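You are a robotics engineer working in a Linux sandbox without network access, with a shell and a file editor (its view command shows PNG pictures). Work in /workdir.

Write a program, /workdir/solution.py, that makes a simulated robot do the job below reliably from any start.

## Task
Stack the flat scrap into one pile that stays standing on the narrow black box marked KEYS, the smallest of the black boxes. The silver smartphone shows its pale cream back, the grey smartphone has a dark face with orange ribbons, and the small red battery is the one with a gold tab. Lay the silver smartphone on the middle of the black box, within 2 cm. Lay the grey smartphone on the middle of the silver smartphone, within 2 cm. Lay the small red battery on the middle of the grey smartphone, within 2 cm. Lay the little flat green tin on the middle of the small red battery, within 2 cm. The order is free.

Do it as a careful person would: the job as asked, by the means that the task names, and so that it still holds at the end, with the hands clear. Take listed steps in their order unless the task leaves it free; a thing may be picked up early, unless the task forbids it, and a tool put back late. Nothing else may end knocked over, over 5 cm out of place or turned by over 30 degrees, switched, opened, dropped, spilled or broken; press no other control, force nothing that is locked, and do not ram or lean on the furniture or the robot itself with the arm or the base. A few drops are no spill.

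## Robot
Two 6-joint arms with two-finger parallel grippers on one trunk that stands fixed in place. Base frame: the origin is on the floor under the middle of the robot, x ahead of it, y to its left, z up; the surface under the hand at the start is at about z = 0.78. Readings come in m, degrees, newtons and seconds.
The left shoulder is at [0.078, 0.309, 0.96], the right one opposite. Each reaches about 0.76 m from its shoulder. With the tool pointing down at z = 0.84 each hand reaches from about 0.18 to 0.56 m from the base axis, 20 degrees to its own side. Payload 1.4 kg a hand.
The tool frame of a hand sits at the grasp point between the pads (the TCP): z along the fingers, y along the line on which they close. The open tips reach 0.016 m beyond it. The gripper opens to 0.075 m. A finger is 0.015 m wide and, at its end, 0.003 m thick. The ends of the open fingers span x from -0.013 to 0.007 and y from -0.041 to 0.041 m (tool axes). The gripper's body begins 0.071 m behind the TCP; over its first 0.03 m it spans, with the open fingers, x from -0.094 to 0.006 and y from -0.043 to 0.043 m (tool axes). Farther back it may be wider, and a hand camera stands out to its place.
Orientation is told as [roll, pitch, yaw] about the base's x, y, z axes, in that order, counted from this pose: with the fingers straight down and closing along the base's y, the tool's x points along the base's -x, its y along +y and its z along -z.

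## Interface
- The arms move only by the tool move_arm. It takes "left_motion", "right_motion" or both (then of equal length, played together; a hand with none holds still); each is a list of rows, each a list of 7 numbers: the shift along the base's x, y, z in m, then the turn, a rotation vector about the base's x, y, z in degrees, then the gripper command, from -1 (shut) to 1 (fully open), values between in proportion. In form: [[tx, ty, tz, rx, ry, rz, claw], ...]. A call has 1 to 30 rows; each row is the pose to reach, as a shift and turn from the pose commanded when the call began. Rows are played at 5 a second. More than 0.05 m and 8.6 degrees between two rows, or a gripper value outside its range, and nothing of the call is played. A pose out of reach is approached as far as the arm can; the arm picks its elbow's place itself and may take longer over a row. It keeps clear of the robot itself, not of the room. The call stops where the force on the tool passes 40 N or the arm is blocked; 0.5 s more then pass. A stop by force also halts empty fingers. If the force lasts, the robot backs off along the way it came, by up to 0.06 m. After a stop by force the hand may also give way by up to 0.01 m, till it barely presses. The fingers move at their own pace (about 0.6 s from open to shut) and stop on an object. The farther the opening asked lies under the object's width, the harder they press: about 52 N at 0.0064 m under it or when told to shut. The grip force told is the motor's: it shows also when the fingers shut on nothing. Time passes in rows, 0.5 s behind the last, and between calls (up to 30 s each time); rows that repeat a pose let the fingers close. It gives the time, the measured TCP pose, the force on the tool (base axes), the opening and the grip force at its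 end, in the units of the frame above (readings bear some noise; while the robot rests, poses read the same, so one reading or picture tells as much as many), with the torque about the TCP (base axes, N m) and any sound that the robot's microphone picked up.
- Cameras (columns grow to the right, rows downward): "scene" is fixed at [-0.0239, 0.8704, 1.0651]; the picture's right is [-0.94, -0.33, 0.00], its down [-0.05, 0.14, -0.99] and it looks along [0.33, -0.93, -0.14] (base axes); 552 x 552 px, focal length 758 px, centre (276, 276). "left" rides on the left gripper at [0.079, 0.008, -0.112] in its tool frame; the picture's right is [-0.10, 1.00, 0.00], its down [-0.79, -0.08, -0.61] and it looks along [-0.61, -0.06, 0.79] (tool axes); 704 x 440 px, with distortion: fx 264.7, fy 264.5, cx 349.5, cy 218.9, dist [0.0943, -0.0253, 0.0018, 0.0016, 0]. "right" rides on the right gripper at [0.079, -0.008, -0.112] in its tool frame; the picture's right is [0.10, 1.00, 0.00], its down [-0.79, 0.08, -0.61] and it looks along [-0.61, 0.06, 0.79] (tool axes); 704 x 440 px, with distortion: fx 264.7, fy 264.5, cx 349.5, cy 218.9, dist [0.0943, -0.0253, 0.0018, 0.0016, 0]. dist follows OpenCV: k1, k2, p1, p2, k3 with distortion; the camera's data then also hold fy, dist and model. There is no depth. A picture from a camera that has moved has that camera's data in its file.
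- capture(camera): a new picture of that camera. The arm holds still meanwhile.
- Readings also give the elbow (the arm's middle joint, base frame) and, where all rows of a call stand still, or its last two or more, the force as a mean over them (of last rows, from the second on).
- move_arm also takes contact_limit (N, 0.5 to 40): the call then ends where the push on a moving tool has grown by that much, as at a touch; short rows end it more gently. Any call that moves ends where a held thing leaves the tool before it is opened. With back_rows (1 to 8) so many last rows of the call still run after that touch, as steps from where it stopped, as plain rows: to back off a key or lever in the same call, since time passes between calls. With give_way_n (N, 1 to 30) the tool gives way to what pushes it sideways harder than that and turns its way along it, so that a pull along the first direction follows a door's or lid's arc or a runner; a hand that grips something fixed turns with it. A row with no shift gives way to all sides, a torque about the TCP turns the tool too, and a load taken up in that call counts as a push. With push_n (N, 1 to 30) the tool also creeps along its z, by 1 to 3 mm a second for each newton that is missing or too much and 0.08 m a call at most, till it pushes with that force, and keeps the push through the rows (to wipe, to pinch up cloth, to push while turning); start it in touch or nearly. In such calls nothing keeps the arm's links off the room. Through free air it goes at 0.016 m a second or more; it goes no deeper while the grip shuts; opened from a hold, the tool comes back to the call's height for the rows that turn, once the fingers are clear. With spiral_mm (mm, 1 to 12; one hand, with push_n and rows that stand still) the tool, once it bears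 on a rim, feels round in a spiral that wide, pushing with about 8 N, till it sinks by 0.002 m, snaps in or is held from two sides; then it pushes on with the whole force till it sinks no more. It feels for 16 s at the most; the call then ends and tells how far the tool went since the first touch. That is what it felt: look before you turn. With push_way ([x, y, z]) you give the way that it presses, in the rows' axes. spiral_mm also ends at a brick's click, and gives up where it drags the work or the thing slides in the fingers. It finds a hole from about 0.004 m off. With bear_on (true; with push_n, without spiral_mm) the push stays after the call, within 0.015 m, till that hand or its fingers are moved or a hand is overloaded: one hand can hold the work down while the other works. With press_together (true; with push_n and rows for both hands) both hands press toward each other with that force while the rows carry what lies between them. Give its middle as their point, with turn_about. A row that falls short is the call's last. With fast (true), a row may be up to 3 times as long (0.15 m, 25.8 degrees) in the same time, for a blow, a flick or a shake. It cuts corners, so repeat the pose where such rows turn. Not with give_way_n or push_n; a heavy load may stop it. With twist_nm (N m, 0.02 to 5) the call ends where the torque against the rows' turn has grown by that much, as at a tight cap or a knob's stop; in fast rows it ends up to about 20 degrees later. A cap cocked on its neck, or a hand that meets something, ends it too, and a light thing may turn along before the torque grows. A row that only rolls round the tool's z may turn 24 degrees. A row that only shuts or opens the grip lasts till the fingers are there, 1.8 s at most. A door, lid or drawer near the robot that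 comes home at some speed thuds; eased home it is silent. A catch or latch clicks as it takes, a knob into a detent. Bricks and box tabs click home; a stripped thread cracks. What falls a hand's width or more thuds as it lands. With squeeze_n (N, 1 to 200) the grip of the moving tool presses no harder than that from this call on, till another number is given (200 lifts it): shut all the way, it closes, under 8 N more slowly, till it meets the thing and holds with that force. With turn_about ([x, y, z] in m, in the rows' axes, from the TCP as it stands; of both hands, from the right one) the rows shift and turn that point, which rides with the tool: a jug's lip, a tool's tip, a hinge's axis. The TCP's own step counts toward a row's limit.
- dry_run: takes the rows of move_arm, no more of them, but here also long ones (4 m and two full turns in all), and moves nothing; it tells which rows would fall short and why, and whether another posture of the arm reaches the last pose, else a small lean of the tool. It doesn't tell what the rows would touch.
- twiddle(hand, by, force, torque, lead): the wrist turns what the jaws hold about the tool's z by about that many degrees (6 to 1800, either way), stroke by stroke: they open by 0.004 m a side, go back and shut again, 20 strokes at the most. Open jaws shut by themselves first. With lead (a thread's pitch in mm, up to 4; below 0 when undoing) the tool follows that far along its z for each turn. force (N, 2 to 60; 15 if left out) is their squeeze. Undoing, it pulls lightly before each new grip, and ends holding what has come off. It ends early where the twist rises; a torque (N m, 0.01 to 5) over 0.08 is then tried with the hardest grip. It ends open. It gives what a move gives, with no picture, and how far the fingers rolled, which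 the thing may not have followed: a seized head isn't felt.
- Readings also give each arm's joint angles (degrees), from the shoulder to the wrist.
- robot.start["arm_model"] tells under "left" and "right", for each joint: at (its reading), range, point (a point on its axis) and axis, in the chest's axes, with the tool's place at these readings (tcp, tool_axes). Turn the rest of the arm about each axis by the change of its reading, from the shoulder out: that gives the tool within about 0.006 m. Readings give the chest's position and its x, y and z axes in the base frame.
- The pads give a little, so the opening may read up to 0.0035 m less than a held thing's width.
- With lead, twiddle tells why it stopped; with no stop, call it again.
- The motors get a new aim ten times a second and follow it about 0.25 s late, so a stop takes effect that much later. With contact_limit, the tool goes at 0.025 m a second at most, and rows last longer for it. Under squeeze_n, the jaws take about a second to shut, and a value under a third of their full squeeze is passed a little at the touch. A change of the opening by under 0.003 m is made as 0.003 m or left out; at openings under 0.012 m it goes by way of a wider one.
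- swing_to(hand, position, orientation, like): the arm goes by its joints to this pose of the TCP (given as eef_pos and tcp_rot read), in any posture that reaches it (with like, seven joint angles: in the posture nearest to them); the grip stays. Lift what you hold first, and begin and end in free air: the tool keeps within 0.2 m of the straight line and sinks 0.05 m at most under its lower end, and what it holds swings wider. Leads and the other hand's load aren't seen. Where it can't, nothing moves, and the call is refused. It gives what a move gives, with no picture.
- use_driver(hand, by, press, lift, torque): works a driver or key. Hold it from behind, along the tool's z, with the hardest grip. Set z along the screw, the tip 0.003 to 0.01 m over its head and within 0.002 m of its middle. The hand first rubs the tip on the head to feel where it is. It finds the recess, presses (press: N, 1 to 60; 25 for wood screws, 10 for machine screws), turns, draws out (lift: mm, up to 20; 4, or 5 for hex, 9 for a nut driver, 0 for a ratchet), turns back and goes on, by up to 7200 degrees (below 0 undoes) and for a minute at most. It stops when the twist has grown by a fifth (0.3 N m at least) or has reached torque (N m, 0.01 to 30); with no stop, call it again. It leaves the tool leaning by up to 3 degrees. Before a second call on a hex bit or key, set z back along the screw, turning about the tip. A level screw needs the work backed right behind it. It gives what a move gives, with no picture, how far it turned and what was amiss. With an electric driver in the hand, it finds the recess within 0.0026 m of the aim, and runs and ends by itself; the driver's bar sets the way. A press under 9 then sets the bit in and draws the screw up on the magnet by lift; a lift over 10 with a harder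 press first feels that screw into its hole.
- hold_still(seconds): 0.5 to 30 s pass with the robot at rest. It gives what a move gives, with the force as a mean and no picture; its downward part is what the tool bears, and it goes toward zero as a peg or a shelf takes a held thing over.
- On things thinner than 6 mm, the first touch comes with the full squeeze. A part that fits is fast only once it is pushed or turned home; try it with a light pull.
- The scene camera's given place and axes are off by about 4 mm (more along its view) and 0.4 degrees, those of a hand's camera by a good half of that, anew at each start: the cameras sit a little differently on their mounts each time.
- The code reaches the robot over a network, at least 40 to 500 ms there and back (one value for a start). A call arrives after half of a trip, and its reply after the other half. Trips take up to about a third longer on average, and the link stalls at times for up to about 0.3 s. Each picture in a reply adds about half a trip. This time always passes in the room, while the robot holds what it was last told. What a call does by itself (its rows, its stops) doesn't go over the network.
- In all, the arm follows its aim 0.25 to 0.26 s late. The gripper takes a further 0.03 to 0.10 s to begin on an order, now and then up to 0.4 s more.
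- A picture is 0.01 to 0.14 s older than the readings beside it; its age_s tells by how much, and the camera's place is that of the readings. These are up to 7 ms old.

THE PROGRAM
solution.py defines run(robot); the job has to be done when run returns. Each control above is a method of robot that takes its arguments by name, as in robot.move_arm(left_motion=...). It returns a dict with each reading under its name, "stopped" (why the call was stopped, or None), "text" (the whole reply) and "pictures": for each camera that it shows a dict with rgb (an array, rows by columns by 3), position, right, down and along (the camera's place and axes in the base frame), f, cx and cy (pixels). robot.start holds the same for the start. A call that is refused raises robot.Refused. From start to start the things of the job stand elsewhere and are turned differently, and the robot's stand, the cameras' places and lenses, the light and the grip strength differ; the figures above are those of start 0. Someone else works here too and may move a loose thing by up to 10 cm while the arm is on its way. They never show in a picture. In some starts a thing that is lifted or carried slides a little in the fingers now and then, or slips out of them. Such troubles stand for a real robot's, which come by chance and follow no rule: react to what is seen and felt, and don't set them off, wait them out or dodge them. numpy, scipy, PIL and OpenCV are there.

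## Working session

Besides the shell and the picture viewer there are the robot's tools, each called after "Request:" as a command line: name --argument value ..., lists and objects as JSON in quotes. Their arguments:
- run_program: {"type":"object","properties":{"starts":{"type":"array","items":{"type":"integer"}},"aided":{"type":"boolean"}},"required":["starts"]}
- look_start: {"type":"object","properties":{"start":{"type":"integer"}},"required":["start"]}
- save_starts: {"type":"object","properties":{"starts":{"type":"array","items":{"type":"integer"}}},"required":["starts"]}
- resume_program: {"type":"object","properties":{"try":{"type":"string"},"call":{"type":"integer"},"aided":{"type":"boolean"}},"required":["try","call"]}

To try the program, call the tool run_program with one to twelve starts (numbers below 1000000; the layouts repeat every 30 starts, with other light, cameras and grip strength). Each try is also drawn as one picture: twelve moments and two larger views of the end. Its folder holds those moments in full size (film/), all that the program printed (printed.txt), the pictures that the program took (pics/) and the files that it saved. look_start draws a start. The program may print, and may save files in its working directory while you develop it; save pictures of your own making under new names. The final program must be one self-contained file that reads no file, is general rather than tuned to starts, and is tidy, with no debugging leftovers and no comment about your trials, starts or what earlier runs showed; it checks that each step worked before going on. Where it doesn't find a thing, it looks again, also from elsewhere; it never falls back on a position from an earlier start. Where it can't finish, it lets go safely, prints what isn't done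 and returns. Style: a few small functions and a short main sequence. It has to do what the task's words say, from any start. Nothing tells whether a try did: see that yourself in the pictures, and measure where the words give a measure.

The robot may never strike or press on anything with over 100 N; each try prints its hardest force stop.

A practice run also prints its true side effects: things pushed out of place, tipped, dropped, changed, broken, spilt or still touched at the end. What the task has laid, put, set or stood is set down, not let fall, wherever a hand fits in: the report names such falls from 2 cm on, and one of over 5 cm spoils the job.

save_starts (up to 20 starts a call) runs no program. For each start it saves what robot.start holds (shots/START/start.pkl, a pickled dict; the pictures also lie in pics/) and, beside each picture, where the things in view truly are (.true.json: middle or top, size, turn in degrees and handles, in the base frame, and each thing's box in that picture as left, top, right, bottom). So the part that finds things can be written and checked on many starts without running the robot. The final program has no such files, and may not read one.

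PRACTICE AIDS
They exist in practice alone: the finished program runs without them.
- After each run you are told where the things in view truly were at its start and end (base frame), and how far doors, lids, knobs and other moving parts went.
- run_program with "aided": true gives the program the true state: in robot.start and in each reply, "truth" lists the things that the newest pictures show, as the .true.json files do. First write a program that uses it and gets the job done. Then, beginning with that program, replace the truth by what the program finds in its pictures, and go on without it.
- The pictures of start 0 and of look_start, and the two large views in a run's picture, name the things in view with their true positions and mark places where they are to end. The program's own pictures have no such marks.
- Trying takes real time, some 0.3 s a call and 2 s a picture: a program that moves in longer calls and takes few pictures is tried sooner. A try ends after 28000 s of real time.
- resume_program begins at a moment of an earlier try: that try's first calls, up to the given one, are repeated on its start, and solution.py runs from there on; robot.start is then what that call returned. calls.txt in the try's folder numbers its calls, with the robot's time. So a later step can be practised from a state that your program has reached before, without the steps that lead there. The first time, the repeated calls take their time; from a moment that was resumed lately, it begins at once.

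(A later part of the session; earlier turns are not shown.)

```bash
cd /workdir && ls && wc -l main.py tail.py && cat main.py
```

```text
crop.py
crops.py
crops2.py
det.py
fing.py
kin.py
loc.py
main.py
pics
prep.py
runs
shots
solution.py
start0
summ.py
tail.py
viz
  632 main.py
   52 tail.py
  684 total
"""Stacks two phones, a battery and a tin on the narrow black box.

The arms' readings are off by degrees, so every hand picture is located against the wood grain of
the bench, and the things are found in it by fitting small painted models of them.
Poses are 4 x 4 matrices in the base frame; a thing's pose is that of the middle of its top face.
"""
import itertools

import cv2
import numpy as np
from scipy.optimize import least_squares
from scipy.spatial.transform import Rotation

BENCH = 0.78
PILE = ["box", "silver phone", "grey phone", "battery", "tin"]
SIZE = {"box": (0.056, 0.024, 0.020), "silver phone": (0.094, 0.052, 0.008),
        "grey phone": (0.090, 0.050, 0.0105), "battery": (0.044, 0.024, 0.005), "tin": (0.029, 0.021, 0.006)}
BELOW = dict(zip(PILE[1:], PILE))
SHIFT = {"battery": (0.013, -0.003)}  # off the middle, clear of the grey phone's arched ribbon
SURE = 0.5  # the least likeness at which a model counts as seen


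class Setback(Exception):
    """A step did not go as planned."""


# ---------------------------------------------------------------- geometry

def frame(position, turn=np.eye(3)):
    pose = np.eye(4)
    pose[:3, :3], pose[:3, 3] = turn, position
    return pose


def level(x, y, z, yaw=0):
    return frame([x, y, z], Rotation.from_euler("z", yaw, degrees=True).as_matrix())


def apply(pose, points):
    return points @ pose[:3, :3].T + pose[:3, 3]


def nudge(pose, step):
    """The pose shifted by step[:3] and turned by the rotation vector step[3:]."""
    return frame(pose[:3, 3] + step[:3], Rotation.from_rotvec(step[3:]).as_matrix() @ pose[:3, :3])


def offset(pose, origin):
    """The step that nudges origin to pose."""
    turn = Rotation.from_matrix(pose[:3, :3] @ origin[:3, :3].T)
    return np.r_[pose[:3, 3] - origin[:3, 3], turn.as_rotvec()]


def raised(pose, height):
    return level(0, 0, height) @ pose


def apart(a, b):
    return np.linalg.norm(a[:2, 3] - b[:2, 3])


def mesh(xs, ys, z):
    return np.dstack(np.meshgrid(xs, ys, [z], indexing="ij")).astype(np.float32)


inv = np.linalg.inv


# ---------------------------------------------------------------- the hand's shape

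DOWN = np.diag([-1.0, 1.0, -1.0])
WIDE = 0.075
TIP = np.array([0.007, 0, 0.016])
FINGER = [(0.016, -0.004, 0.003), (-0.004, -0.024, 0.005), (-0.022, -0.044, 0.009),
          (-0.042, -0.094, 0.022), (-0.071, -0.094, 0.024)]  # z, x of the back edge, thickness


def hand_pose(position, yaw=0, lean=0, roll=0):
    return frame(position, Rotation.from_euler("ZYX", [yaw, -lean, roll], degrees=True).as_matrix() @ DOWN)


def finger_points(opening, side):
    zs = np.linspace(FINGER[-1][0], FINGER[0][0], 23)
    z, back, thick = np.array(FINGER[::-1]).T
    return np.array([(x, side * (opening / 2 + y), h)
                     for h in zs for x in np.linspace(TIP[0], np.interp(h, z, back), 7)
                     for y in (0, np.interp(h, z, thick))])


def hand_points(opening):
    camera = np.array(list(itertools.product((0.06, 0.105), (-0.025, 0.025), (-0.135, -0.095))))
    return np.vstack([finger_points(opening, -1), finger_points(opening, 1), camera])


def grip_pose(name, turn, lean):
    """The hand's pose in a thing's frame, with the finger tips level with its underside."""
    hand = hand_pose([0, 0, 0], 0, lean)
    return level(0, 0, -SIZE[name][2], turn) @ level(*([-0.005, 0, 0] - apply(hand, TIP))) @ hand


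def grip_width(name, grip):
    return SIZE[name][int(abs(grip[1, 1]) > 0.7)]


# ---------------------------------------------------------------- locating the pictures

SIFT = cv2.SIFT_create(2500, contrastThreshold=0.02, enable_precise_upscale=True)
MAP = mesh(np.arange(0.15, 0.75, 0.001), np.arange(-0.55, 0.5, 0.001), BENCH)


def masked_blur(image, mask, sigma):
    return cv2.GaussianBlur(image * mask, None, sigma) / np.maximum(cv2.GaussianBlur(mask, None, sigma), 1e-3)


class View:
    """A hand picture, the pose it was taken from, and the part of it that the hand leaves free."""

    def __init__(self, picture, hand, opening, error):
        self.picture = picture
        axes = Rotation.from_matrix(np.array([picture[k] for k in ("right", "down", "along")]).T)
        self.read = frame(picture["position"], axes.as_matrix())
        self.mount = inv(self.read) @ hand
        self.pose = nudge(hand, error) @ inv(self.mount)
        self.free = np.zeros(picture["rgb"].shape[:2], np.uint8)
        self.free[:int(picture["cy"] + 0.25 * picture["fy"])] = 1
        for side in (-1, 1):
            finger = finger_points(opening, side)
            for part in (finger[finger[:, 2] > -0.025], finger[finger[:, 2] < -0.02]):
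                self.hide(apply(self.hand(), part))
        self.find_grain()

    def hand(self):
        return self.pose @ self.mount

    def project(self, points):
        p = self.picture
        x, y, z = np.moveaxis(apply(inv(self.pose).astype(np.float32), points.astype(np.float32)), -1, 0)
        x, y = x / np.maximum(z, 1e-3), y / np.maximum(z, 1e-3)
        k1, k2, p1, p2 = map(float, p["dist"][:4])
        r2 = np.minimum(x * x + y * y, 2.6)
        bend = 1 + r2 * (k1 + k2 * r2) + 2 * p1 * y + 2 * p2 * x
        return np.stack([(x * bend + p2 * r2) * p["f"] + p["cx"], (y * bend + p1 * r2) * p["fy"] + p["cy"]], -1)

    def hide(self, points):
        hull = cv2.convexHull(self.project(points).round().astype(np.int32))
        cv2.fillConvexPoly(self.free, hull, 0)
        cv2.polylines(self.free, [hull], True, 0, 9)

    def sample(self, points):
        """The colours seen at a grid of points, and which of the points are in free view."""
        pixels = self.project(points).astype(np.float32)
        return (cv2.remap(self.picture["rgb"], pixels, None, cv2.INTER_LINEAR),
                cv2.remap(self.free, pixels, None, cv2.INTER_NEAREST) > 0)

    def find_grain(self):
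        rgb, seen = self.sample(MAP)
        grey = np.log(cv2.cvtColor(rgb, cv2.COLOR_RGB2GRAY).astype(np.float32) + 8)
        grain = (grey - masked_blur(grey, seen.astype(np.float32), 8)) * seen
        grain = np.clip(128 + 400 * grain, 0, 255).astype(np.uint8)
        spots = SIFT.detect(grain, cv2.erode(seen.astype(np.uint8), np.ones((7, 7), np.uint8)))
        spots = list({spot.pt: spot for spot in spots}.values())
        for spot in spots:
            spot.angle = 0
        spots, self.marks = SIFT.compute(grain, spots)
        places = np.array([(spot.pt[1], spot.pt[0], 0) for spot in spots]).reshape(-1, 3) * 0.001 + MAP[0, 0]
        self.rays = apply(inv(self.pose), places)


def on_bench(camera, rays):
    ways = rays @ camera[:3, :3].T
    return camera[:2, 3] + ways[:, :2] * (BENCH - camera[2, 3]) / ways[:, 2:]


def shared_rays(a, b):
    """The rays of two views that meet the same specks of the bench, or None."""
    if min(len(a.rays), len(b.rays)) < 12:
        return None
    pairs = [p for p, q in cv2.BFMatcher().knnMatch(a.marks, b.marks, 2) if p.distance < 0.8 * q.distance]
    rays_a, rays_b = a.rays[[p.queryIdx for p in pairs]], b.rays[[p.trainIdx for p in pairs]]
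    at_a, at_b = on_bench(a.pose, rays_a), on_bench(b.pose, rays_b)
    near = np.flatnonzero(np.linalg.norm(at_a - at_b, axis=1) < 0.09)
    if len(near) < 12:
        return None
    good = near[cv2.findHomography(at_a[near], at_b[near], cv2.RANSAC, 0.0015)[1].ravel() > 0]
    return (rays_a[good], rays_b[good]) if len(good) >= 12 else None


def align(views, fixed=()):
    """Corrects the views' poses till all agree on the bench. Returns the specks that they share."""
    every = [*views, *fixed]
    links = [(i, j, rays) for i in range(len(views)) for j in range(i + 1, len(every))
             if (rays := shared_rays(every[i], every[j]))]
    if not links:
        return np.zeros((0, 2))
    doubt = np.tile([0.004] * 3 + [0.07] * 3, len(views))

    def misfit(steps):
        poses = [nudge(v.read, s) for v, s in zip(views, steps.reshape(-1, 6))] + [v.pose for v in fixed]
        gaps = [(on_bench(poses[i], a) - on_bench(poses[j], b)) / (poses[i][2, 3] + poses[j][2, 3] - 2 * BENCH)
                for i, j, (a, b) in links]
        return np.r_[steps / doubt, np.vstack(gaps).ravel() / 0.0015]

    first = np.concatenate([offset(v.pose, v.read) for v in views])
    steps = least_squares(misfit, first, loss="soft_l1", x_scale=doubt, max_nfev=30).x
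    for view, step in zip(views, steps.reshape(-1, 6)):
        view.pose = nudge(view.read, step)
    return np.vstack([on_bench(every[i].pose, a) for i, _, (a, _) in links])


# ---------------------------------------------------------------- the things' looks (millimetres)

def outline(length, width, radius, at=(0, 0, 0)):
    angles = np.radians([quarter * 90 + a for quarter in range(4) for a in (0, 30, 60, 90)])
    corners = np.repeat([(1, 1), (-1, 1), (-1, -1), (1, -1)], 4, axis=0) * [length / 2 - radius, width / 2 - radius]
    return np.c_[corners + radius * np.c_[np.cos(angles), np.sin(angles)], np.zeros(16)] + at


def slab(top, depth, colour, side_colour):
    foot = top - [0, 0, depth]
    return [(side_colour, np.array([foot[i - 1], foot[i], top[i], top[i - 1]])) for i in range(16)] + [(colour, top)]


def side_labels(colour, x0, x1, y, z0, z1):
    label = np.array([[x0, -y, z0], [x1, -y, z0], [x1, -y, z1], [x0, -y, z1]], float)
    return [(colour, label), (colour, label * [-1, -1, 1])]


def ribbon(colour, line, width):
    half = np.array([width / 2, 0, 0])
    strips = [np.array([a - half, a + half, b + half, b - half]) for a, b in zip(line, line[1:])]
    return [(colour, face) for strip in strips for face in (strip, strip[::-1])]


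WOOD, ORANGE = (95, 80, 65), (190, 115, 30)
ARCH = np.linspace([-19, -3, 0], [-10, 25, 0], 9) + np.outer(np.sin(np.linspace(0, np.pi, 9)), [0, 0, 13])
FACES = {
    "box": slab(outline(56, 24, 0), 20, (62, 64, 70), (26, 27, 30))
    + [((140, 140, 140), outline(18, 5, 0, (-5, 6.5, 0))), ((90, 91, 95), outline(36, 9, 0, (-3, -2.5, 0)))]
    + side_labels((65, 65, 65), -22, 6, 12, -14, -6) + side_labels((110, 110, 115), 12, 24, 12, -16, -4),
    "silver phone": slab(outline(94, 52, 7), 8, (215, 200, 178), (130, 115, 95))
    + [((45, 45, 48), outline(14, 14, 3, (35, 13.5, 0)))],
    "grey phone": slab(outline(90, 50, 6, (2, 0, -3.5)), 7, (80, 75, 68), (70, 62, 50))
    + slab(outline(85, 49, 3), 3.5, (140, 140, 140), (110, 110, 110))
    + [((25, 28, 34), outline(82.5, 46.5, 2)), (ORANGE, outline(39, 9.6, 0, (-20.5, -16.4, 0)))]
    + ribbon(ORANGE, ARCH, 8.5),
    "battery": slab(outline(44, 24, 0.5), 5, (230, 60, 52), (185, 35, 30))
    + [((215, 190, 190), outline(5.6, 11.5, 0, (16, 4.3, 0))), ((240, 190, 185), outline(4, 16, 0, (-15.7, 0, 0)))],
    "tin": slab(outline(29.5, 21.5, 2.5), 6, (190, 200, 195), (160, 160, 155))
    + [((50, 155, 95), outline(27.5, 19.5, 1.5)), ((190, 205, 200), outline(10, 10, 5))],
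}


def paint(faces, eye, half):
    """A model as it shows from the eye on the plane of its top, and the area that it covers there."""
    rgb = np.full((6 * half[0] + 3, 6 * half[1] + 3, 3), WOOD, np.uint8)
    area = np.zeros(rgb.shape[:2], np.uint8)
    for colour, face in faces:
        flat = eye[:2] + (face[:, :2] - eye[:2]) * eye[2] / (eye[2] - face[:, 2:])
        if cv2.contourArea(flat.astype(np.float32), True) > 0:
            corners = [((flat + half)[:, ::-1] * 3 + 1).round().astype(np.int32)]
            cv2.fillPoly(rgb, corners, colour)
            cv2.fillPoly(area, corners, 1)
    area = cv2.dilate(area[1::3, 1::3], cv2.getStructuringElement(cv2.MORPH_ELLIPSE, (11, 11)))
    return cv2.resize(rgb, area.shape[::-1], interpolation=cv2.INTER_AREA), area > 0


def contrast(rgb, seen, fine, coarse):
    """Local differences of brightness and hue, which outlast a change of light."""
    mix = np.float32([[1 / 3, 1 / 3, 1 / 3], [1.5, -1.5, 0], [1, 1, -2]])
    tones = cv2.transform(cv2.log(rgb.astype(np.float32) + 20), mix)
    mask = np.dstack([seen] * 3).astype(np.float32)
    return np.tanh((masked_blur(tones, mask, fine) - masked_blur(tones, mask, coarse)) / 0.25) * mask


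def unit(values):
    return values.ravel() / (np.linalg.norm(values) + 1e-6)


# ---------------------------------------------------------------- finding the things

LYING, STACKED, LOOSE = (0, 1, 5), (0, 1, 2, 5), range(6)  # the ways in which a fit may move a model


def fit_once(views, name, pose, ways, blur):
    half = (np.array(SIZE[name][:2]) * 500 + SIZE[name][2] * 1000 + 10).astype(int)
    grid = mesh(np.arange(-half[0], half[0] + 1), np.arange(-half[1], half[1] + 1), 0) / 1000
    steps = np.diag([0.0004] * 3 + [0.015] * 3)[list(ways)]
    parts, wanted = [], []
    for view in views:
        rgb, area = paint(FACES[name], apply(inv(pose), view.pose[:3, 3]) * 1000, half)
        seen = view.sample(apply(pose, grid))[1]
        if (seen & area).sum() > 0.5 * area.sum():
            parts.append((view, seen, seen & area))
            wanted.append(unit(contrast(rgb, seen, *blur)[seen & area]))
    if not parts:
        return pose, None
    wanted = np.concatenate(wanted)

    def shown(step):
        points = apply(pose @ nudge(np.eye(4), step), grid)
        return np.concatenate([unit(contrast(v.sample(points)[0], seen, *blur)[used]) for v, seen, used in parts])

    for _ in range(5):
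        now = shown(np.zeros(6))
        likeness = now @ wanted / len(parts)
        slopes = np.array([shown(step) - shown(-step) for step in steps]).T / 2
        change = np.clip(np.linalg.lstsq(slopes, wanted / max(likeness, 0.5) - now, rcond=None)[0], -5, 5)
        pose = pose @ nudge(np.eye(4), change @ steps)
        if abs(change).max() < 0.2:
            break
    return pose, likeness


def fit(views, name, pose, ways=LYING):
    """The nearby pose at which a thing's model matches best, and its likeness (None if out of view)."""
    for blur in (2, 7), (1, 4), (1, 4):
        pose, likeness = fit_once(views, name, pose, ways, blur)
    return pose, likeness


def guesses(views, name, z):
    """The likeliest few poses of a thing whose top is at this height."""
    grid = mesh(np.arange(0.2, 0.69, 0.002), np.arange(-0.42, 0.42, 0.002), z)
    total, weights = np.zeros(grid.shape, np.float32), np.full(grid.shape[:2], 1e-6, np.float32)
    for view in views:
        rgb, seen = view.sample(grid)
        weight = seen / np.linalg.norm(grid - view.pose[:3, 3], axis=2) ** 6
        total += contrast(rgb, seen, 0.8, 3) * weight[..., None]
        weights += weight
    top = total / weights[..., None]
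    half = np.full(2, 2 * int(np.hypot(*SIZE[name][:2]) * 250 + 4))
    scores = []
    for yaw in range(0, 360, 10):
        turned = [(colour, apply(level(0, 0, 0, yaw), face)) for colour, face in FACES[name]]
        rgb, area = paint(turned, np.array([0, 0, 1e4]), half)
        model, area = (contrast(rgb, np.ones_like(area), 1.6, 6) * area[..., None])[::2, ::2], area[::2, ::2]
        match = sum(cv2.filter2D(top[..., c], -1, model[..., c]) for c in range(3))
        energy = cv2.filter2D((top ** 2).sum(2) + 0.02, -1, area.astype(np.float32))
        scores.append(match / np.linalg.norm(model) / np.sqrt(energy))
    scores = np.array(scores)
    for _ in range(4):
        k, i, j = np.unravel_index(scores.argmax(), scores.shape)
        scores[np.arange(k - 3, k + 4) % 36, max(i - 5, 0):i + 6, max(j - 5, 0):j + 6] = 0
        yield level(*grid[i, j], 10 * k)


def pile_top(name):
    return BENCH + sum(SIZE[n][2] for n in PILE[:PILE.index(name) + 1])


def find(views, name, heights):
    """A thing's pose at one of these heights anywhere on the bench, or None."""
    fits = [fit(views, name, guess) for z in heights for guess in guesses(views, name, z)]
    pose, likeness = max(fits, key=lambda f: f[1] or 0)
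    return pose if (likeness or 0) > SURE else None


# ---------------------------------------------------------------- the arms

class Arm:
    """One arm, commanded in true poses: it keeps the error of its readings as last seen."""

    def __init__(self, robot, name, side):
        self.robot, self.name, self.side = robot, name, side
        self.base = np.array([0.06, 0.3 * side, 0.96])
        self.reply = robot.start
        self.error = np.zeros(6)
        self.opening = WIDE
        self.held = self.grip = None

    def read_pose(self):
        roll, pitch, yaw = self.reply[self.name + "_tcp_rot"]
        return hand_pose(self.reply[self.name + "_eef_pos"], yaw, -pitch, roll)

    def pose(self):
        return nudge(self.read_pose(), self.error)

    def gap(self):
        return self.reply[self.name + "_opening"]

    def strain(self, pose):
        """How near a pose is to the end of the arm's reach; beyond 1 it is too near."""
        pose = nudge(pose, -self.error)
        wrist = apply(pose, np.array([-0.044, 0, -0.166])) - self.base
        radius = np.linalg.norm(wrist[:2])
        out = wrist[:2] / radius
        pitch = np.arctan2(pose[2, 2], pose[:2, 2] @ out)
        r, z = radius - 0.02 - 0.074 * np.cos(pitch), wrist[2] - 0.074 * np.sin(pitch)
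        stretch = np.hypot(r, z) / 0.516
        bend = np.degrees(np.arctan2(z, r) - np.arccos(min(stretch, 1)) - pitch)
        twist = np.degrees(np.arccos(np.clip(pose[:3, 0] @ np.r_[out * np.sin(pitch), -np.cos(pitch)], -1, 1)))
        return max((stretch - 0.88) / 0.105, (bend - 80) / 19, (twist - 100) / 12, 0)

    def within_reach(self, pose):
        """The pose, drawn in toward the arm's base as far as the reach needs."""
        inward = unit(self.base[:2] - pose[:2, 3])
        nearer = (level(*(inward * d), 0) @ pose for d in np.arange(0, 0.2, 0.002))
        return next((p for p in nearer if self.strain(p) <= 1), pose)

    def play(self, poses, **options):
        """Plays poses as steps from where the hand is now."""
        origin = self.pose()
        for first in range(0, len(poses), 25):
            steps = [offset(pose, origin) for pose in poses[first:first + 25]]
            rows = [[*s[:3], *np.degrees(s[3:]), 2 * self.opening / WIDE - 1] for s in steps]
            self.reply = self.robot.move_arm(**{self.name + "_motion": rows}, **options)
            if self.reply["stopped"]:
                raise Setback(f"the {self.name} arm {self.reply['stopped']}")
            origin = poses[first:first + 25][-1]

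    def move(self, goal, pace=0.03, anywhere=False):
        """Moves along a straight line, which is bent inward where it leaves the reach."""
        ends = [np.r_[p[:3, 3], Rotation.from_matrix(p[:3, :3] @ DOWN).as_euler("ZYX", degrees=True) * [1, -1, 1]]
                for p in (self.pose(), goal)]
        way = ends[1] - ends[0]
        count = int(max(np.linalg.norm(way[:3]) / pace, np.abs(way[3:]).sum() / 7)) + 1
        line = [hand_pose(p[:3], *p[3:]) for p in np.linspace(*ends, count + 1)[1:]]
        if anywhere:
            line = [self.within_reach(p) for p in line]
        self.play(line + line[-1:])

    def settle(self, goal, tries=4):
        """Moves to a pose and takes up what the soft joints leave over."""
        for _ in range(tries):
            self.move(goal, 0.012)
            rest = offset(goal, self.pose())
            if np.linalg.norm(rest[:3]) < 0.0015 and np.linalg.norm(rest[3:]) < 0.012:
                break

    def travel(self, goal, height):
        """Goes up, over and down, with the finger tips at least this high over the bench."""
        def aloft(pose):
            return raised(pose, max(0, BENCH + height - apply(pose, TIP)[2]))

        start = aloft(self.pose())
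        for _ in range(3):
            if start[2, 3] - self.pose()[2, 3] > 0.005:
                self.move(start, 0.015, anywhere=True)
        self.move(aloft(goal), anywhere=True)

    def set_opening(self, opening, **options):
        self.opening = min(opening, WIDE)
        self.play([self.pose()] * 6, **options)

    def touch_down(self, goal, slack):
        """Lowers the hand to about this pose till it bears on something."""
        for height in 0.009, 0.006, 0.004:
            self.move(raised(goal, height), 0.004)
        stalls = 0
        while stalls < 2:
            before = self.pose()
            if before[2, 3] < goal[2, 3] - slack:
                raise Setback("nothing bears the hand")
            self.play([raised(before, -0.002)] * 2)
            stalls = stalls + 1 if before[2, 3] - self.pose()[2, 3] < 0.0006 else 0
        if self.pose()[2, 3] > goal[2, 3] + slack:
            raise Setback("something is in the hand's way")

    def view(self):
        picture = self.robot.capture(camera=self.name)["pictures"][self.name]
        return View(picture, self.read_pose(), self.gap(), self.error)

    def park(self):
        rest = hand_pose([0.28, 0.42 * self.side, 0.98])
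        if apart(self.pose(), rest) > 0.05:
            self.travel(rest, 0.1)


# ---------------------------------------------------------------- planning

def blocks(things, but=()):
    """The things as upright blocks: pose of the top, and half length and width."""
    found = [(pose, np.array(SIZE[name][:2]) / 2) for name, pose in things.items() if name not in but]
    if "grey phone" in things and "grey phone" not in but:
        found.append((things["grey phone"] @ level(-0.0145, 0.011, 0.014, -18), np.array([0.004, 0.015])))
    return found


def clearance(points, obstacles):
    gaps = [np.linalg.norm(np.maximum(np.c_[abs(p[:, :2]) - half, p[:, 2]], 0), axis=1).min()
            for pose, half in obstacles for p in [apply(inv(pose), points)]]
    return min(gaps, default=1)


def underside(name):
    length, width, depth = SIZE[name]
    return mesh(np.linspace(-length, length, 13) / 2, np.linspace(-width, width, 9) / 2, -depth).reshape(-1, 3)


def pose_cost(arm, hand, opening, obstacles):
    strain = arm.strain(raised(hand, 0.015))
    if strain > 1:
        return np.inf
    room = clearance(apply(hand, hand_points(opening)), obstacles)
    return np.inf if room < 0.002 else 3 * strain ** 2 + 300 * max(0.008 - room, 0)


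def pile_goal(things, name, turn):
    return things[BELOW[name]] @ level(*SHIFT.get(name, (0, 0)), SIZE[name][2], turn)


def place_options(things, name, arm, grip):
    """The costs of the turns at which a thing in this grip can go on the pile."""
    obstacles = blocks(things, but=[name])
    del obstacles[[n for n in things if n != name].index(BELOW[name])]
    obstacles = [(pose, half) for pose, half in obstacles if pose[2, 3] > things[BELOW[name]][2, 3] - 0.003]
    for turn in range(0, 360, 15):
        goal = pile_goal(things, name, turn)
        cost = pose_cost(arm, goal @ grip, min(grip_width(name, grip) + 0.022, WIDE), obstacles)
        if cost < np.inf and clearance(apply(goal, underside(name)), obstacles) > 0.002:
            yield cost + 2 * abs(np.sin(np.radians(turn))), turn


def pick_options(things, name, arms):
    """The costs of the arms and grips that can take a thing."""
    turns = range(0, 360, 90 if SIZE[name][0] < 0.06 else 180)
    for arm, turn, lean in itertools.product(arms, turns, (0, 10, 20, 30)):
        grip = grip_pose(name, turn, lean)
        cost = pose_cost(arm, things[name] @ grip, grip_width(name, grip) + 0.012, blocks(things, but=[name]))
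        if cost < np.inf:
            yield cost + lean / 10 + (turn % 180) / 90, arm, grip


def cheapest(options):
    return min(options, key=lambda option: option[0], default=None)


def direct_plan(things, name, arms):
    return cheapest((pick + place, arm, grip, turn) for pick, arm, grip in pick_options(things, name, arms)
                    for place, turn in place_options(things, name, arm, grip))


# ---------------------------------------------------------------- the job

class Job:
    def __init__(self, robot):
        self.arms = [Arm(robot, "right", -1), Arm(robot, "left", 1)]
        self.map = []
        self.things = {}

    def look(self, arm):
        view = arm.view()
        if len(align([view], self.map)):
            arm.error = offset(view.hand(), arm.read_pose())
        return view

    def survey(self):
        views = []
        self.arms[1].park()
        for arm in self.arms:
            for x, y, z, lean in (0.32, 0.05, 0.97, 0), (0.44, 0.13, 0.96, 10), (0.30, 0.24, 0.98, 0):
                arm.travel(hand_pose([x, y * arm.side, z], 0, lean), 0.1)
                views.append(arm.view())
            arm.park()
        align(views, self.map)
        self.map = self.map or views
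        for arm, view in zip(self.arms, views[::3]):
            arm.error = offset(view.hand(), view.read @ view.mount)
        for name in PILE:
            self.things[name] = find(views, name, [BENCH + SIZE[name][2]])

    def confirm(self, view, name):
        pose, likeness = fit([view], name, self.things[name])
        if likeness is None:
            return
        if likeness < SURE:
            pose = find([view], name, [self.things[name][2, 3]])
            if pose is not None:
                self.things[name] = pose
            raise Setback(f"the {name} has moved")
        self.things[name] = pose

    def pick(self, name, arm, grip):
        for other in self.arms:
            if other is not arm:
                other.park()
        width = grip_width(name, grip)
        arm.opening = min(width + 0.016, WIDE)
        arm.travel(self.things[name] @ grip, 0.075)
        for height in 0.035, 0.015:
            self.confirm(self.look(arm), name)
            arm.settle(arm.within_reach(raised(self.things[name] @ grip, height)))
        self.confirm(self.look(arm), name)
        arm.touch_down(self.things[name] @ grip, 0.007)
        self.confirm(self.look(arm), name)
        arm.set_opening(0)
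        view = self.look(arm)
        self.confirm(view, name)
        arm.held, arm.grip = name, inv(self.things[name]) @ view.hand()
        arm.move(raised(arm.pose(), 0.02), 0.006, anywhere=True)
        self.check_hold(arm, self.look(arm))

    def check_hold(self, arm, view):
        pose, likeness = fit([view], arm.held, view.hand() @ inv(arm.grip), LOOSE)
        if (likeness or 0) < SURE:
            raise Setback(f"the {arm.held} is not in the hand")
        view.hide(apply(pose, np.vstack([face for _, face in FACES[arm.held]]) / 1000))

    def place(self, arm, turn):
        name, support = arm.held, BELOW[arm.held]
        height = max(pose[2, 3] for pose, _ in blocks(self.things, but=[name])) - BENCH + 0.02
        goal = pile_goal(self.things, name, turn) @ arm.grip
        aside = min((goal @ level(-0.03, y, 0) for y in (-0.07, 0.07)), key=lambda p: np.linalg.norm(p[:3, 3] - arm.base))
        aside[2, 3] = goal[2, 3]
        arm.travel(aside, height)
        view = self.look(arm)
        self.check_hold(arm, view)
        self.confirm(view, support)
        arm.travel(pile_goal(self.things, name, turn) @ arm.grip, height)
        for height in 0.018, 0.013:
            arm.settle(arm.within_reach(raised(pile_goal(self.things, name, turn) @ arm.grip, height)))
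            view = self.look(arm)
            self.check_hold(arm, view)
        goal = pile_goal(self.things, name, turn)
        arm.touch_down(goal @ arm.grip, 0.007)
        self.check_hold(arm, self.look(arm))
        arm.set_opening(grip_width(name, arm.grip) + 0.022)
        self.things[name] = goal
        arm.held = None
        arm.travel(arm.pose(), goal[2, 3] - BENCH + 0.035)
        self.confirm(self.look(arm), name)


def run(robot):
    job = Job(robot)
    job.survey()
    for name in PILE[1:]:
        _, arm, grip, turn = direct_plan(job.things, name, job.arms)
        job.pick(name, arm, grip)
        job.place(arm, turn)
    for arm in job.arms:
        arm.park()
```

```bash
cd /workdir && cat tail.py && cat loc.py && cat det.py
```

```text
# ======== development logging ========
import pickle as _pk, time as _tm, sys as _sys
np.set_printoptions(precision=1, suppress=True, linewidth=200)
_U = np.array([1e3] * 3 + [57.3] * 3)
_S = {'n': 0, 'views': [], 'truth': {}}
def _p6(T):
    return np.r_[T[:3, 3] * 1e3, Rotation.from_matrix(T[:3, :3]).as_euler('ZYX', degrees=True)]
def _who(k=2):
    f = _sys._getframe(k); o = []
    while f and len(o) < 3:
        if not f.f_code.co_name.startswith(('_', '<')): o.append(f.f_code.co_name)
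        f = f.f_back
    return '<'.join(o)
_play = Arm.play
def _lplay(self, poses, **o):
    b = self.pose()
    try: _play(self, poses, **o)
    finally:
        _S['n'] += 1; r = self.reply
        print(f"  #{_S['n']} t{r['clock']} {self.name[0]} {_who()} n{len(poses)} ask{offset(poses[-1], b)[:3]*1e3} rest{offset(self.pose(), poses[-1])*_U} z{(apply(self.pose(), TIP)[2]-BENCH)*1e3:.1f} F{r[self.name+'_wrist_force']} o{r[self.name+'_opening']} g{r[self.name+'_gripper_force']}", *[f'{k}:{v}' for k, v in r.items() if 'sound' in k or 'heard' in k])
Arm.play = _lplay
_view = Arm.view
def _lview(self):
    v = _view(self); _S['n'] += 1; v.n = _S['n']; v.arm = self.name; v.free0 = v.free.copy(); v.held = (self.held, self.grip); _S['views'].append(v); return v
Arm.view = _lview
_align = align
def align(views, fixed=()):
    b = [v.hand() for v in views]; out = _align(views, fixed)
    if len(views) == 1: print(f"LOOK #{views[0].n} specks {len(out)} change{offset(views[0].hand(), b[0])*_U} err{offset(views[0].hand(), views[0].read @ views[0].mount)*_U} tipz {(apply(views[0].hand(), TIP)[2]-BENCH)*1e3:.1f}")
    return out
_fit = fit
def fit(views, name, pose, ways=LYING):
    T, s = _fit(views, name, pose, ways)
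    if not _who().startswith('find'):
        print(f"  FIT {_who()} {name} s={s if s is None else round(float(s), 2)} own-frame change{offset(inv(pose) @ T, np.eye(4))*_U} at{_p6(T)}")
    views[0].__dict__.setdefault('fits', []).append((name, pose, T, s, _who()))
    return T, s
_find = find
def find(views, name, *a):
    T = _find(views, name, *a); print('FIND', name, len(views), None if T is None else _p6(T)); return T
_pick = Job.pick
def _lpick(self, name, arm, grip, *a):
    print('PICK', name, arm.name, Rotation.from_matrix(grip[:3, :3] @ DOWN).as_euler('ZYX', degrees=True), 'strain', round(arm.strain(self.things[name] @ grip), 2)); return _pick(self, name, arm, grip, *a)
Job.pick = _lpick
_run = run
def run(robot):
    try: _run(robot)
    finally:
        print('CPU', _tm.process_time(), 'calls', _S['n'], 'pictures', len(_S['views']))
        _pk.dump([{**{k: x for k, x in v.__dict__.items() if k not in ('picture', 'free', 'free0')}, 'picture': {**v.picture, 'rgb': cv2.imencode('.png', v.picture['rgb'])[1]}, 'free': cv2.imencode('.png', v.free0)[1]} for v in _S['views']], open('views.pkl', 'wb'))
import numpy as np, cv2, pickle, time, sys
from scipy.spatial.transform import Rotation as Rot
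from scipy.optimize import least_squares
DOWN=np.diag([-1.,1,-1]); TABLE=0.78
def frame(p,R=np.eye(3)):
    T=np.eye(4); T[:3,:3]=R; T[:3,3]=p; return T
def apply(T,P): return P@T[:3,:3].T+T[:3,3]
def nudge(T,e): return frame(T[:3,3]+e[:3],Rot.from_rotvec(e[3:]).as_matrix()@T[:3,:3])
def offset(A,B): return np.r_[A[:3,3]-B[:3,3],Rot.from_matrix(A[:3,:3]@B[:3,:3].T).as_rotvec()]
X0,Y0,CELL,NX,NY=0.15,-0.55,0.001,600,1050
GRID=np.dstack(np.meshgrid(X0+CELL*np.arange(NX),Y0+CELL*np.arange(NY),[0.],indexing='ij')).astype(np.float32)
class View:
    def __init__(s,pic,tool,opening):
        s.rgb=pic['rgb']; s.K=np.array([[pic['f'],0,pic['cx']],[0,pic['fy'],pic['cy']],[0,0,1]]); s.dist=np.array(pic['dist'],float)
        s.read=frame(pic['position'],Rot.from_matrix(np.array([pic['right'],pic['down'],pic['along']]).T).as_matrix())
        s.pose=s.read.copy(); s.tool=tool
        s.free=np.full(s.rgb.shape[:2],255,np.uint8); s.free[285:]=0
        for side in(-1,1):
            w=opening/2
            pts=np.array([[x,side*y,z] for x,y,z in [(0.007,w-0.002,0.018),(-0.005,w-0.002,0.018),(0.007,w+0.005,0.018),(0.008,w+0.012,-0.015),(0.008,w+0.04,-0.06),(0.008,w-0.002,-0.06),(-0.09,w-0.002,-0.06),(-0.03,w-0.002,-0.005)]])
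            s.hide(apply(tool,pts))
    def hide(s,pts):
        hull=cv2.convexHull(s.project(pts).round().astype(np.int32))
        cv2.fillConvexPoly(s.free,hull,0); cv2.polylines(s.free,[hull],True,0,9)
    def project(s,P):
        c=(P-s.pose[:3,3].astype(P.dtype))@s.pose[:3,:3].astype(P.dtype)
        z=np.maximum(c[...,2],1e-3); x,y=c[...,0]/z,c[...,1]/z
        r2=np.minimum(x*x+y*y,2.6); k1,k2,p1,p2=map(float,s.dist[:4]); g=1+r2*(k1+k2*r2)
        u=x*g+2*p1*x*y+p2*(r2+2*x*x); v=y*g+p1*(r2+2*y*y)+2*p2*x*y
        return np.stack([u*float(s.K[0,0])+float(s.K[0,2]),v*float(s.K[1,1])+float(s.K[1,2])],-1)
    def ortho(s,z=TABLE):
        uv=s.project(GRID+np.float32([0,0,z]))
        return cv2.remap(s.rgb,uv,None,cv2.INTER_CUBIC),cv2.remap(s.free,uv,None,cv2.INTER_NEAREST)>0
    def rays(s,xy):
        return (np.c_[xy,np.full(len(xy),TABLE)]-s.pose[:3,3])@s.pose[:3,:3]
def ground(T,rays):
    d=rays@T[:3,:3].T
    return T[:2,3]+d[:,:2]*((TABLE-T[2,3])/d[:,2:])
def load(path):
    out=[]
    for l in pickle.load(open(path,'rb')):
        r,h=l['read'],l['hand']
        tool=frame(r[h+'_eef_pos'],Rot.from_euler('xyz',r[h+'_tcp_rot'],degrees=True).as_matrix()@DOWN)
        v=View(l['pic'],tool,r[h+'_opening']); v.tag=l['tag']; v.hand=h; v.truth=l['truth']; v.r=r; out.append(v)
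    return out
def texture(v):
    im,ok=v.ortho()
    g=np.log(cv2.cvtColor(im,cv2.COLOR_RGB2GRAY).astype(np.float32)+8); m=ok.astype(np.float32)
    hp=(g-cv2.GaussianBlur(g*m,None,8)/np.maximum(cv2.GaussianBlur(m,None,8),1e-3))*m
    return np.clip(128+400*hp,0,255).astype(np.uint8),ok
SIFT=cv2.SIFT_create(2500,contrastThreshold=0.02,enable_precise_upscale=True)
def features(v):
    g,ok=texture(v)
    ok=cv2.erode(ok.astype(np.uint8),np.ones((7,7),np.uint8))
    kp=SIFT.detect(g,ok)
    kp=list({k.pt:k for k in kp}.values())
    for k in kp: k.angle=0
    kp,d=SIFT.compute(g,kp)
    xy=np.array([k.pt[::-1] for k in kp])*CELL+[X0,Y0]
    v.feat=v.rays(xy); v.desc=d
def match(a,b):
    m=[p for p,q in cv2.BFMatcher().knnMatch(a.desc,b.desc,2) if p.distance<0.8*q.distance]
    ra=a.feat[[p.queryIdx for p in m]]; rb=b.feat[[p.trainIdx for p in m]]
    pa,pb=ground(a.pose,ra),ground(b.pose,rb)
    near=np.linalg.norm(pa-pb,axis=1)<0.09
    if near.sum()<12: return None
    H,inl=cv2.findHomography(pa[near],pb[near],cv2.RANSAC,0.0015)
    inl=inl.ravel()>0
    return (ra[near][inl],rb[near][inl]) if inl.sum()>=12 else None
def align(free,fixed=(),verbose=False):
    for v in free: features(v)
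    al=list(free)+list(fixed)
    pairs=[(i,j,m) for i,a in enumerate(free) for j,b in enumerate(al) if j>i and (m:=match(a,b))]
    sig=np.array([.004]*3+[.07]*3)
    def res(e):
        e=e.reshape(-1,6); T=[nudge(v.read,x) for v,x in zip(free,e)]+[v.pose for v in fixed]
        out=[(e/sig).ravel()]
        for i,j,(ra,rb) in pairs:
            s=(T[i][2,3]+T[j][2,3]-2*TABLE)/2
            out.append(((ground(T[i],ra)-ground(T[j],rb))/s/0.003).ravel())
        return np.concatenate(out)
    r=least_squares(res,np.concatenate([offset(v.pose,v.read) for v in free]),loss='soft_l1',x_scale=np.tile(sig,len(free)),max_nfev=30)
    for v,x in zip(free,r.x.reshape(-1,6)): v.pose=nudge(v.read,x)
    if verbose: print([(i,j,len(m[0])) for i,j,m in pairs],'rms',np.sqrt(np.mean(r.fun[6*len(free):]**2)).round(2))
if __name__=='__main__':
    np.set_printoptions(precision=1,suppress=True,linewidth=200)
    for s in sys.argv[1:]:
        V=load(f'runs/{s}/log.pkl'); S=[v for v in V if v.tag=='survey']
        t=time.time(); align(S); print(time.time()-t); align(S,verbose=True)
        for v in V:
            if v.tag!='survey': align([v],S); e=offset(v.pose,v.read); align([v],S,True); print('    chg',(offset(v.pose,v.read)-e)*[1e3,1e3,1e3,57.3,57.3,57.3])
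            Tt=v.pose@np.linalg.inv(v.read)@v.tool
            print(v.hand,v.tag,'cam',offset(v.pose,v.read)*[1e3,1e3,1e3,57.3,57.3,57.3],'tcp',offset(Tt,v.tool)[:3]*1e3)
        acc=np.zeros((NX,NY,3)); w=np.zeros((NX,NY,1))+1e-9
        for v in S:
            im,ok=v.ortho(); k=ok[...,None]/np.linalg.norm(GRID+[0,0,TABLE]-v.pose[:3,3],axis=2,keepdims=True)**6
            acc+=im*k; w+=k
        cv2.imwrite(f'viz/mos_{s}.png',(acc/w).astype(np.uint8)[::-1,::-1,::-1])
from loc import *
WOOD=(95,80,65)
def outline(length,width,radius,z=0,at=(0,0)):
    a=np.radians([q*90+k for q in range(4) for k in (0,30,60,90)])
    signs=np.repeat([(1,1),(-1,1),(-1,-1),(1,-1)],4,axis=0)
    xy=at+signs*[length/2-radius,width/2-radius]+radius*np.c_[np.cos(a),np.sin(a)]
    return np.c_[xy,np.full(len(xy),z)]
def slab(top,depth,colour,side):
    low=top-[0,0,depth]
    return [(side,np.array([low[i-1],low[i],top[i],top[i-1]])) for i in range(len(top))]+[(colour,top)]
def mark(colour,x0,x1,y0,y1): return [(colour,np.array([[x0,y0,0],[x1,y0,0],[x1,y1,0],[x0,y1,0]],float))]
def side_marks(colour,x0,x1,y,z0,z1):
    q=np.array([[x0,-y,z0],[x1,-y,z0],[x1,-y,z1],[x0,-y,z1]],float)
    return [(colour,q),(colour,q*[-1,-1,1])]
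def arch(colour,a,b,width,height):
    t=np.linspace(0,1,9)
    line=np.c_[np.outer(1-t,a)+np.outer(t,b),height*np.sin(np.pi*t)]
    w=np.array([width/2,0,0])
    q=[np.array([p-w,p+w,n+w,n-w]) for p,n in zip(line,line[1:])]
    return [(colour,f) for g in q for f in (g,g[::-1])]
ORANGE=(190,115,30)
MODELS={
 'box':((56,24,20),slab(outline(56,24,0),20,(62,64,70),(26,27,30))+mark((140,140,140),-14,4,4,9)+mark((90,91,95),-21,15,-7,2)
        +side_marks((65,65,65),-22,6,12,-14,-6)+side_marks((110,110,115),12,24,12,-16,-4)),
 'silver':((94,52,8),slab(outline(94,52,7),8,(215,200,178),(130,115,95))+[((45,45,48),outline(14,14,3,0,(35,13.5)))]),
 'grey':((90,50,10.5),slab(outline(90,50,6,-3.5,(2,0)),7,(80,75,68),(70,62,50))+slab(outline(86,49.5,3),3.5,(140,140,140),(110,110,110))
        +[((25,28,34),outline(83.5,47,2))]+mark(ORANGE,-40,-1,-21.2,-11.6)+arch(ORANGE,(-19,-3),(-10,25),8.5,13)),
 'battery':((44,24,5),slab(outline(44,24,0.5),5,(230,60,52),(185,35,30))+mark((215,190,190),13.2,18.8,-1.5,10)+mark((240,190,185),-17.7,-13.7,-8,8)),
 'tin':((29,21,6),slab(outline(29.5,21.5,2.5),6,(190,200,195),(160,160,155))+[((50,155,95),outline(27.5,19.5,1.5)),((190,205,200),outline(10,10,5))]),
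}
def contrast(rgb,ok,fine,wide):
    mix=np.float32([[1/3,1/3,1/3],[1.5,-1.5,0],[1,1,-2]])
    m=ok.astype(np.float32)
    c=cv2.transform(cv2.log(rgb.astype(np.float32)+20),mix)*m[...,None]
    blur=lambda s: cv2.GaussianBlur(c,None,s)/np.maximum(cv2.GaussianBlur(m,None,s),1e-3)[...,None]
    return np.tanh((blur(fine)-blur(wide))/0.25)*m[...,None]
def paint(faces,eye,half):
    im=np.full((6*half[0]+3,6*half[1]+3,3),WOOD,np.uint8); body=np.zeros(im.shape[:2],np.uint8)
    for colour,f in faces:
        xy=eye[:2]+(f[:,:2]-eye[:2])*(eye[2]/(eye[2]-f[:,2:]))
        if cv2.contourArea(xy.astype(np.float32),True)>0:
            px=((xy+half)[:,::-1]*3+1).round().astype(np.int32)
            cv2.fillPoly(im,[px],colour); cv2.fillPoly(body,[px],1)
    size=(2*half[1]+1,2*half[0]+1)
    return cv2.resize(im,size,interpolation=cv2.INTER_AREA),cv2.dilate(body[1::3,1::3],cv2.getStructuringElement(cv2.MORPH_ELLIPSE,(11,11)))>0
def sample(v,P):
    uv=v.project(P)
    return cv2.remap(v.rgb,uv,None,cv2.INTER_LINEAR),cv2.remap(v.free,uv,None,cv2.INTER_NEAREST)>0
STEP=np.array([.0004]*3+[.015]*3)
def fit(views,name,T,free=(0,1,5),passes=((2,7),(1,4),(1,4)),dbg=None):
    size,faces=MODELS[name]; half=np.array(size[:2])//2+10+int(size[2])
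    grid=np.dstack(np.meshgrid(np.arange(-half[0],half[0]+1),np.arange(-half[1],half[1]+1),[0],indexing='ij')).astype(np.float32)/1000
    basis=np.diag(STEP)[list(free)]
    moved=lambda T,e: T@nudge(np.eye(4),e@basis)
    score=0
    for blur in passes:
        parts=[]
        for v in views:
            im,body=paint(faces,apply(np.linalg.inv(T),v.pose[:3,3])*1000,half)
            ok=sample(v,apply(T.astype(np.float32),grid))[1]
            if (ok&body).sum()>0.5*body.sum(): parts.append((v,ok,ok&body,contrast(im,ok,*blur)[ok&body].ravel()))
        if not parts: return T,0
        unit=lambda a: a/(np.linalg.norm(a)+1e-6)
        def seen(T):
            P=apply(T.astype(np.float32),grid)
            return np.concatenate([unit(contrast(sample(v,P)[0],ok,*blur)[use].ravel()) for v,ok,use,_ in parts])
        want=np.concatenate([unit(p[3]) for p in parts])
        for _ in range(5):
            now=seen(T); J=np.array([seen(moved(T,e))-seen(moved(T,-e)) for e in np.eye(len(free))]).T/2
            score=now@want/len(parts)
            e=np.clip(np.linalg.lstsq(J,want/max(score,0.5)-now,rcond=None)[0],-5,5)
            T=moved(T,e)
            if abs(e).max()<0.2: break
    if dbg is not None: dbg.append(np.hstack([sample(v,apply(T.astype(np.float32),grid))[0],im]))
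    return T,score
def lying(x,y,z,yaw): return frame([x,y,z],Rot.from_euler('z',yaw,degrees=True).as_matrix())
def guesses(views,name,z,count=4):
    size,faces=MODELS[name]
    grid=GRID[50:520:2,130:970:2]+np.float32([0,0,z])
    tot=np.zeros(grid.shape,np.float32); wt=np.zeros(grid.shape[:2],np.float32)
    for v in views:
        rgb,ok=sample(v,grid); w=ok/np.linalg.norm(grid-v.pose[:3,3].astype(np.float32),axis=2)**6
        tot+=contrast(rgb,ok,0.8,3)*w[...,None]; wt+=w
    top=tot/np.maximum(wt,1e-6)[...,None]; energy=(top**2).sum(2)
    h=int(np.hypot(*size[:2])/2)+8
    maps=[]; yaws=np.arange(0,360,10)
    for yaw in yaws:
        R=lying(0,0,0,yaw)
        im,body=paint([(c,apply(R,f)) for c,f in faces],np.array([0,0,1e4]),np.array([h,h]))
        t=(contrast(im,np.ones_like(body),1.6,6)*body[...,None])[h%2::2,h%2::2]; b=body[h%2::2,h%2::2].astype(np.float32)
        num=sum(cv2.filter2D(top[...,c],-1,t[...,c],borderType=cv2.BORDER_CONSTANT) for c in range(3))
        maps.append(num/np.linalg.norm(t)/np.sqrt(cv2.filter2D(energy,-1,b,borderType=cv2.BORDER_CONSTANT)+0.02*b.sum()))
    maps=np.array(maps); out=[]
    for _ in range(count):
        k,i,j=np.unravel_index(maps.argmax(),maps.shape)
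        out.append((lying(*grid[i,j],yaws[k]),maps[k,i,j]))
        maps[np.arange(k-3,k+4)%36,max(i-5,0):i+6,max(j-5,0):j+6]=0
    return out
def err(T,t,name):
    yaw=np.degrees(np.arctan2(T[1,0],T[0,0]))
    p=180 if name=='tin' else 360
    return np.r_[(T[:2,3]-t['centre'][:2])*1000,(yaw-t['yaw']+p/2)%p-p/2]
def one(d):
    cv2.setNumThreads(1); out=[]
    V=pickle.load(open(d+'/views.pkl','rb')); S=[v for v in V if v.tag=='survey']
    for n in MODELS:
        z=TABLE+MODELS[n][0][2]/1000; t=S[-1].truth[n] if n!='grey' else S[-1].truth['phone display']
        t0=time.time(); G=guesses(S,n,z); t1=time.time()
        R=[(*fit(S,n,T),g) for T,g in G]; t2=time.time()
        R.sort(key=lambda r:-r[1]); T,s,g=R[0]
        far=[r for r in R if np.linalg.norm(r[0][:2,3]-T[:2,3])>0.02]
        v=[v for v in V if v.tag==n][0]
        Tc,sc=fit([v],n,T); T4,s4=fit([v],n,Tc,(0,1,2,5))
        out.append((n,f'{d[5:]:12s} {n:8s} g{g:.2f} s{s:.2f} e{err(T,t,n)} next {[round(float(r[1]),2) for r in R[1:]]} far {max([r[1] for r in far],default=0):.2f} close {sc:.2f} {err(Tc,t,n)-err(T,t,n)} dz {(T4[2,3]-z)*1000:.1f} t {t1-t0:.1f} {t2-t1:.1f}'))
    return out
if __name__=='__main__':
    import glob
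    from multiprocessing import Pool
    np.set_printoptions(precision=1,suppress=True,linewidth=200)
    with Pool(2) as p: O=p.map(one,sorted(glob.glob('runs/00[56]_*')))
    for n in MODELS:
        for o in O:
            for k,l in o:
                if k==n: print(l)
```

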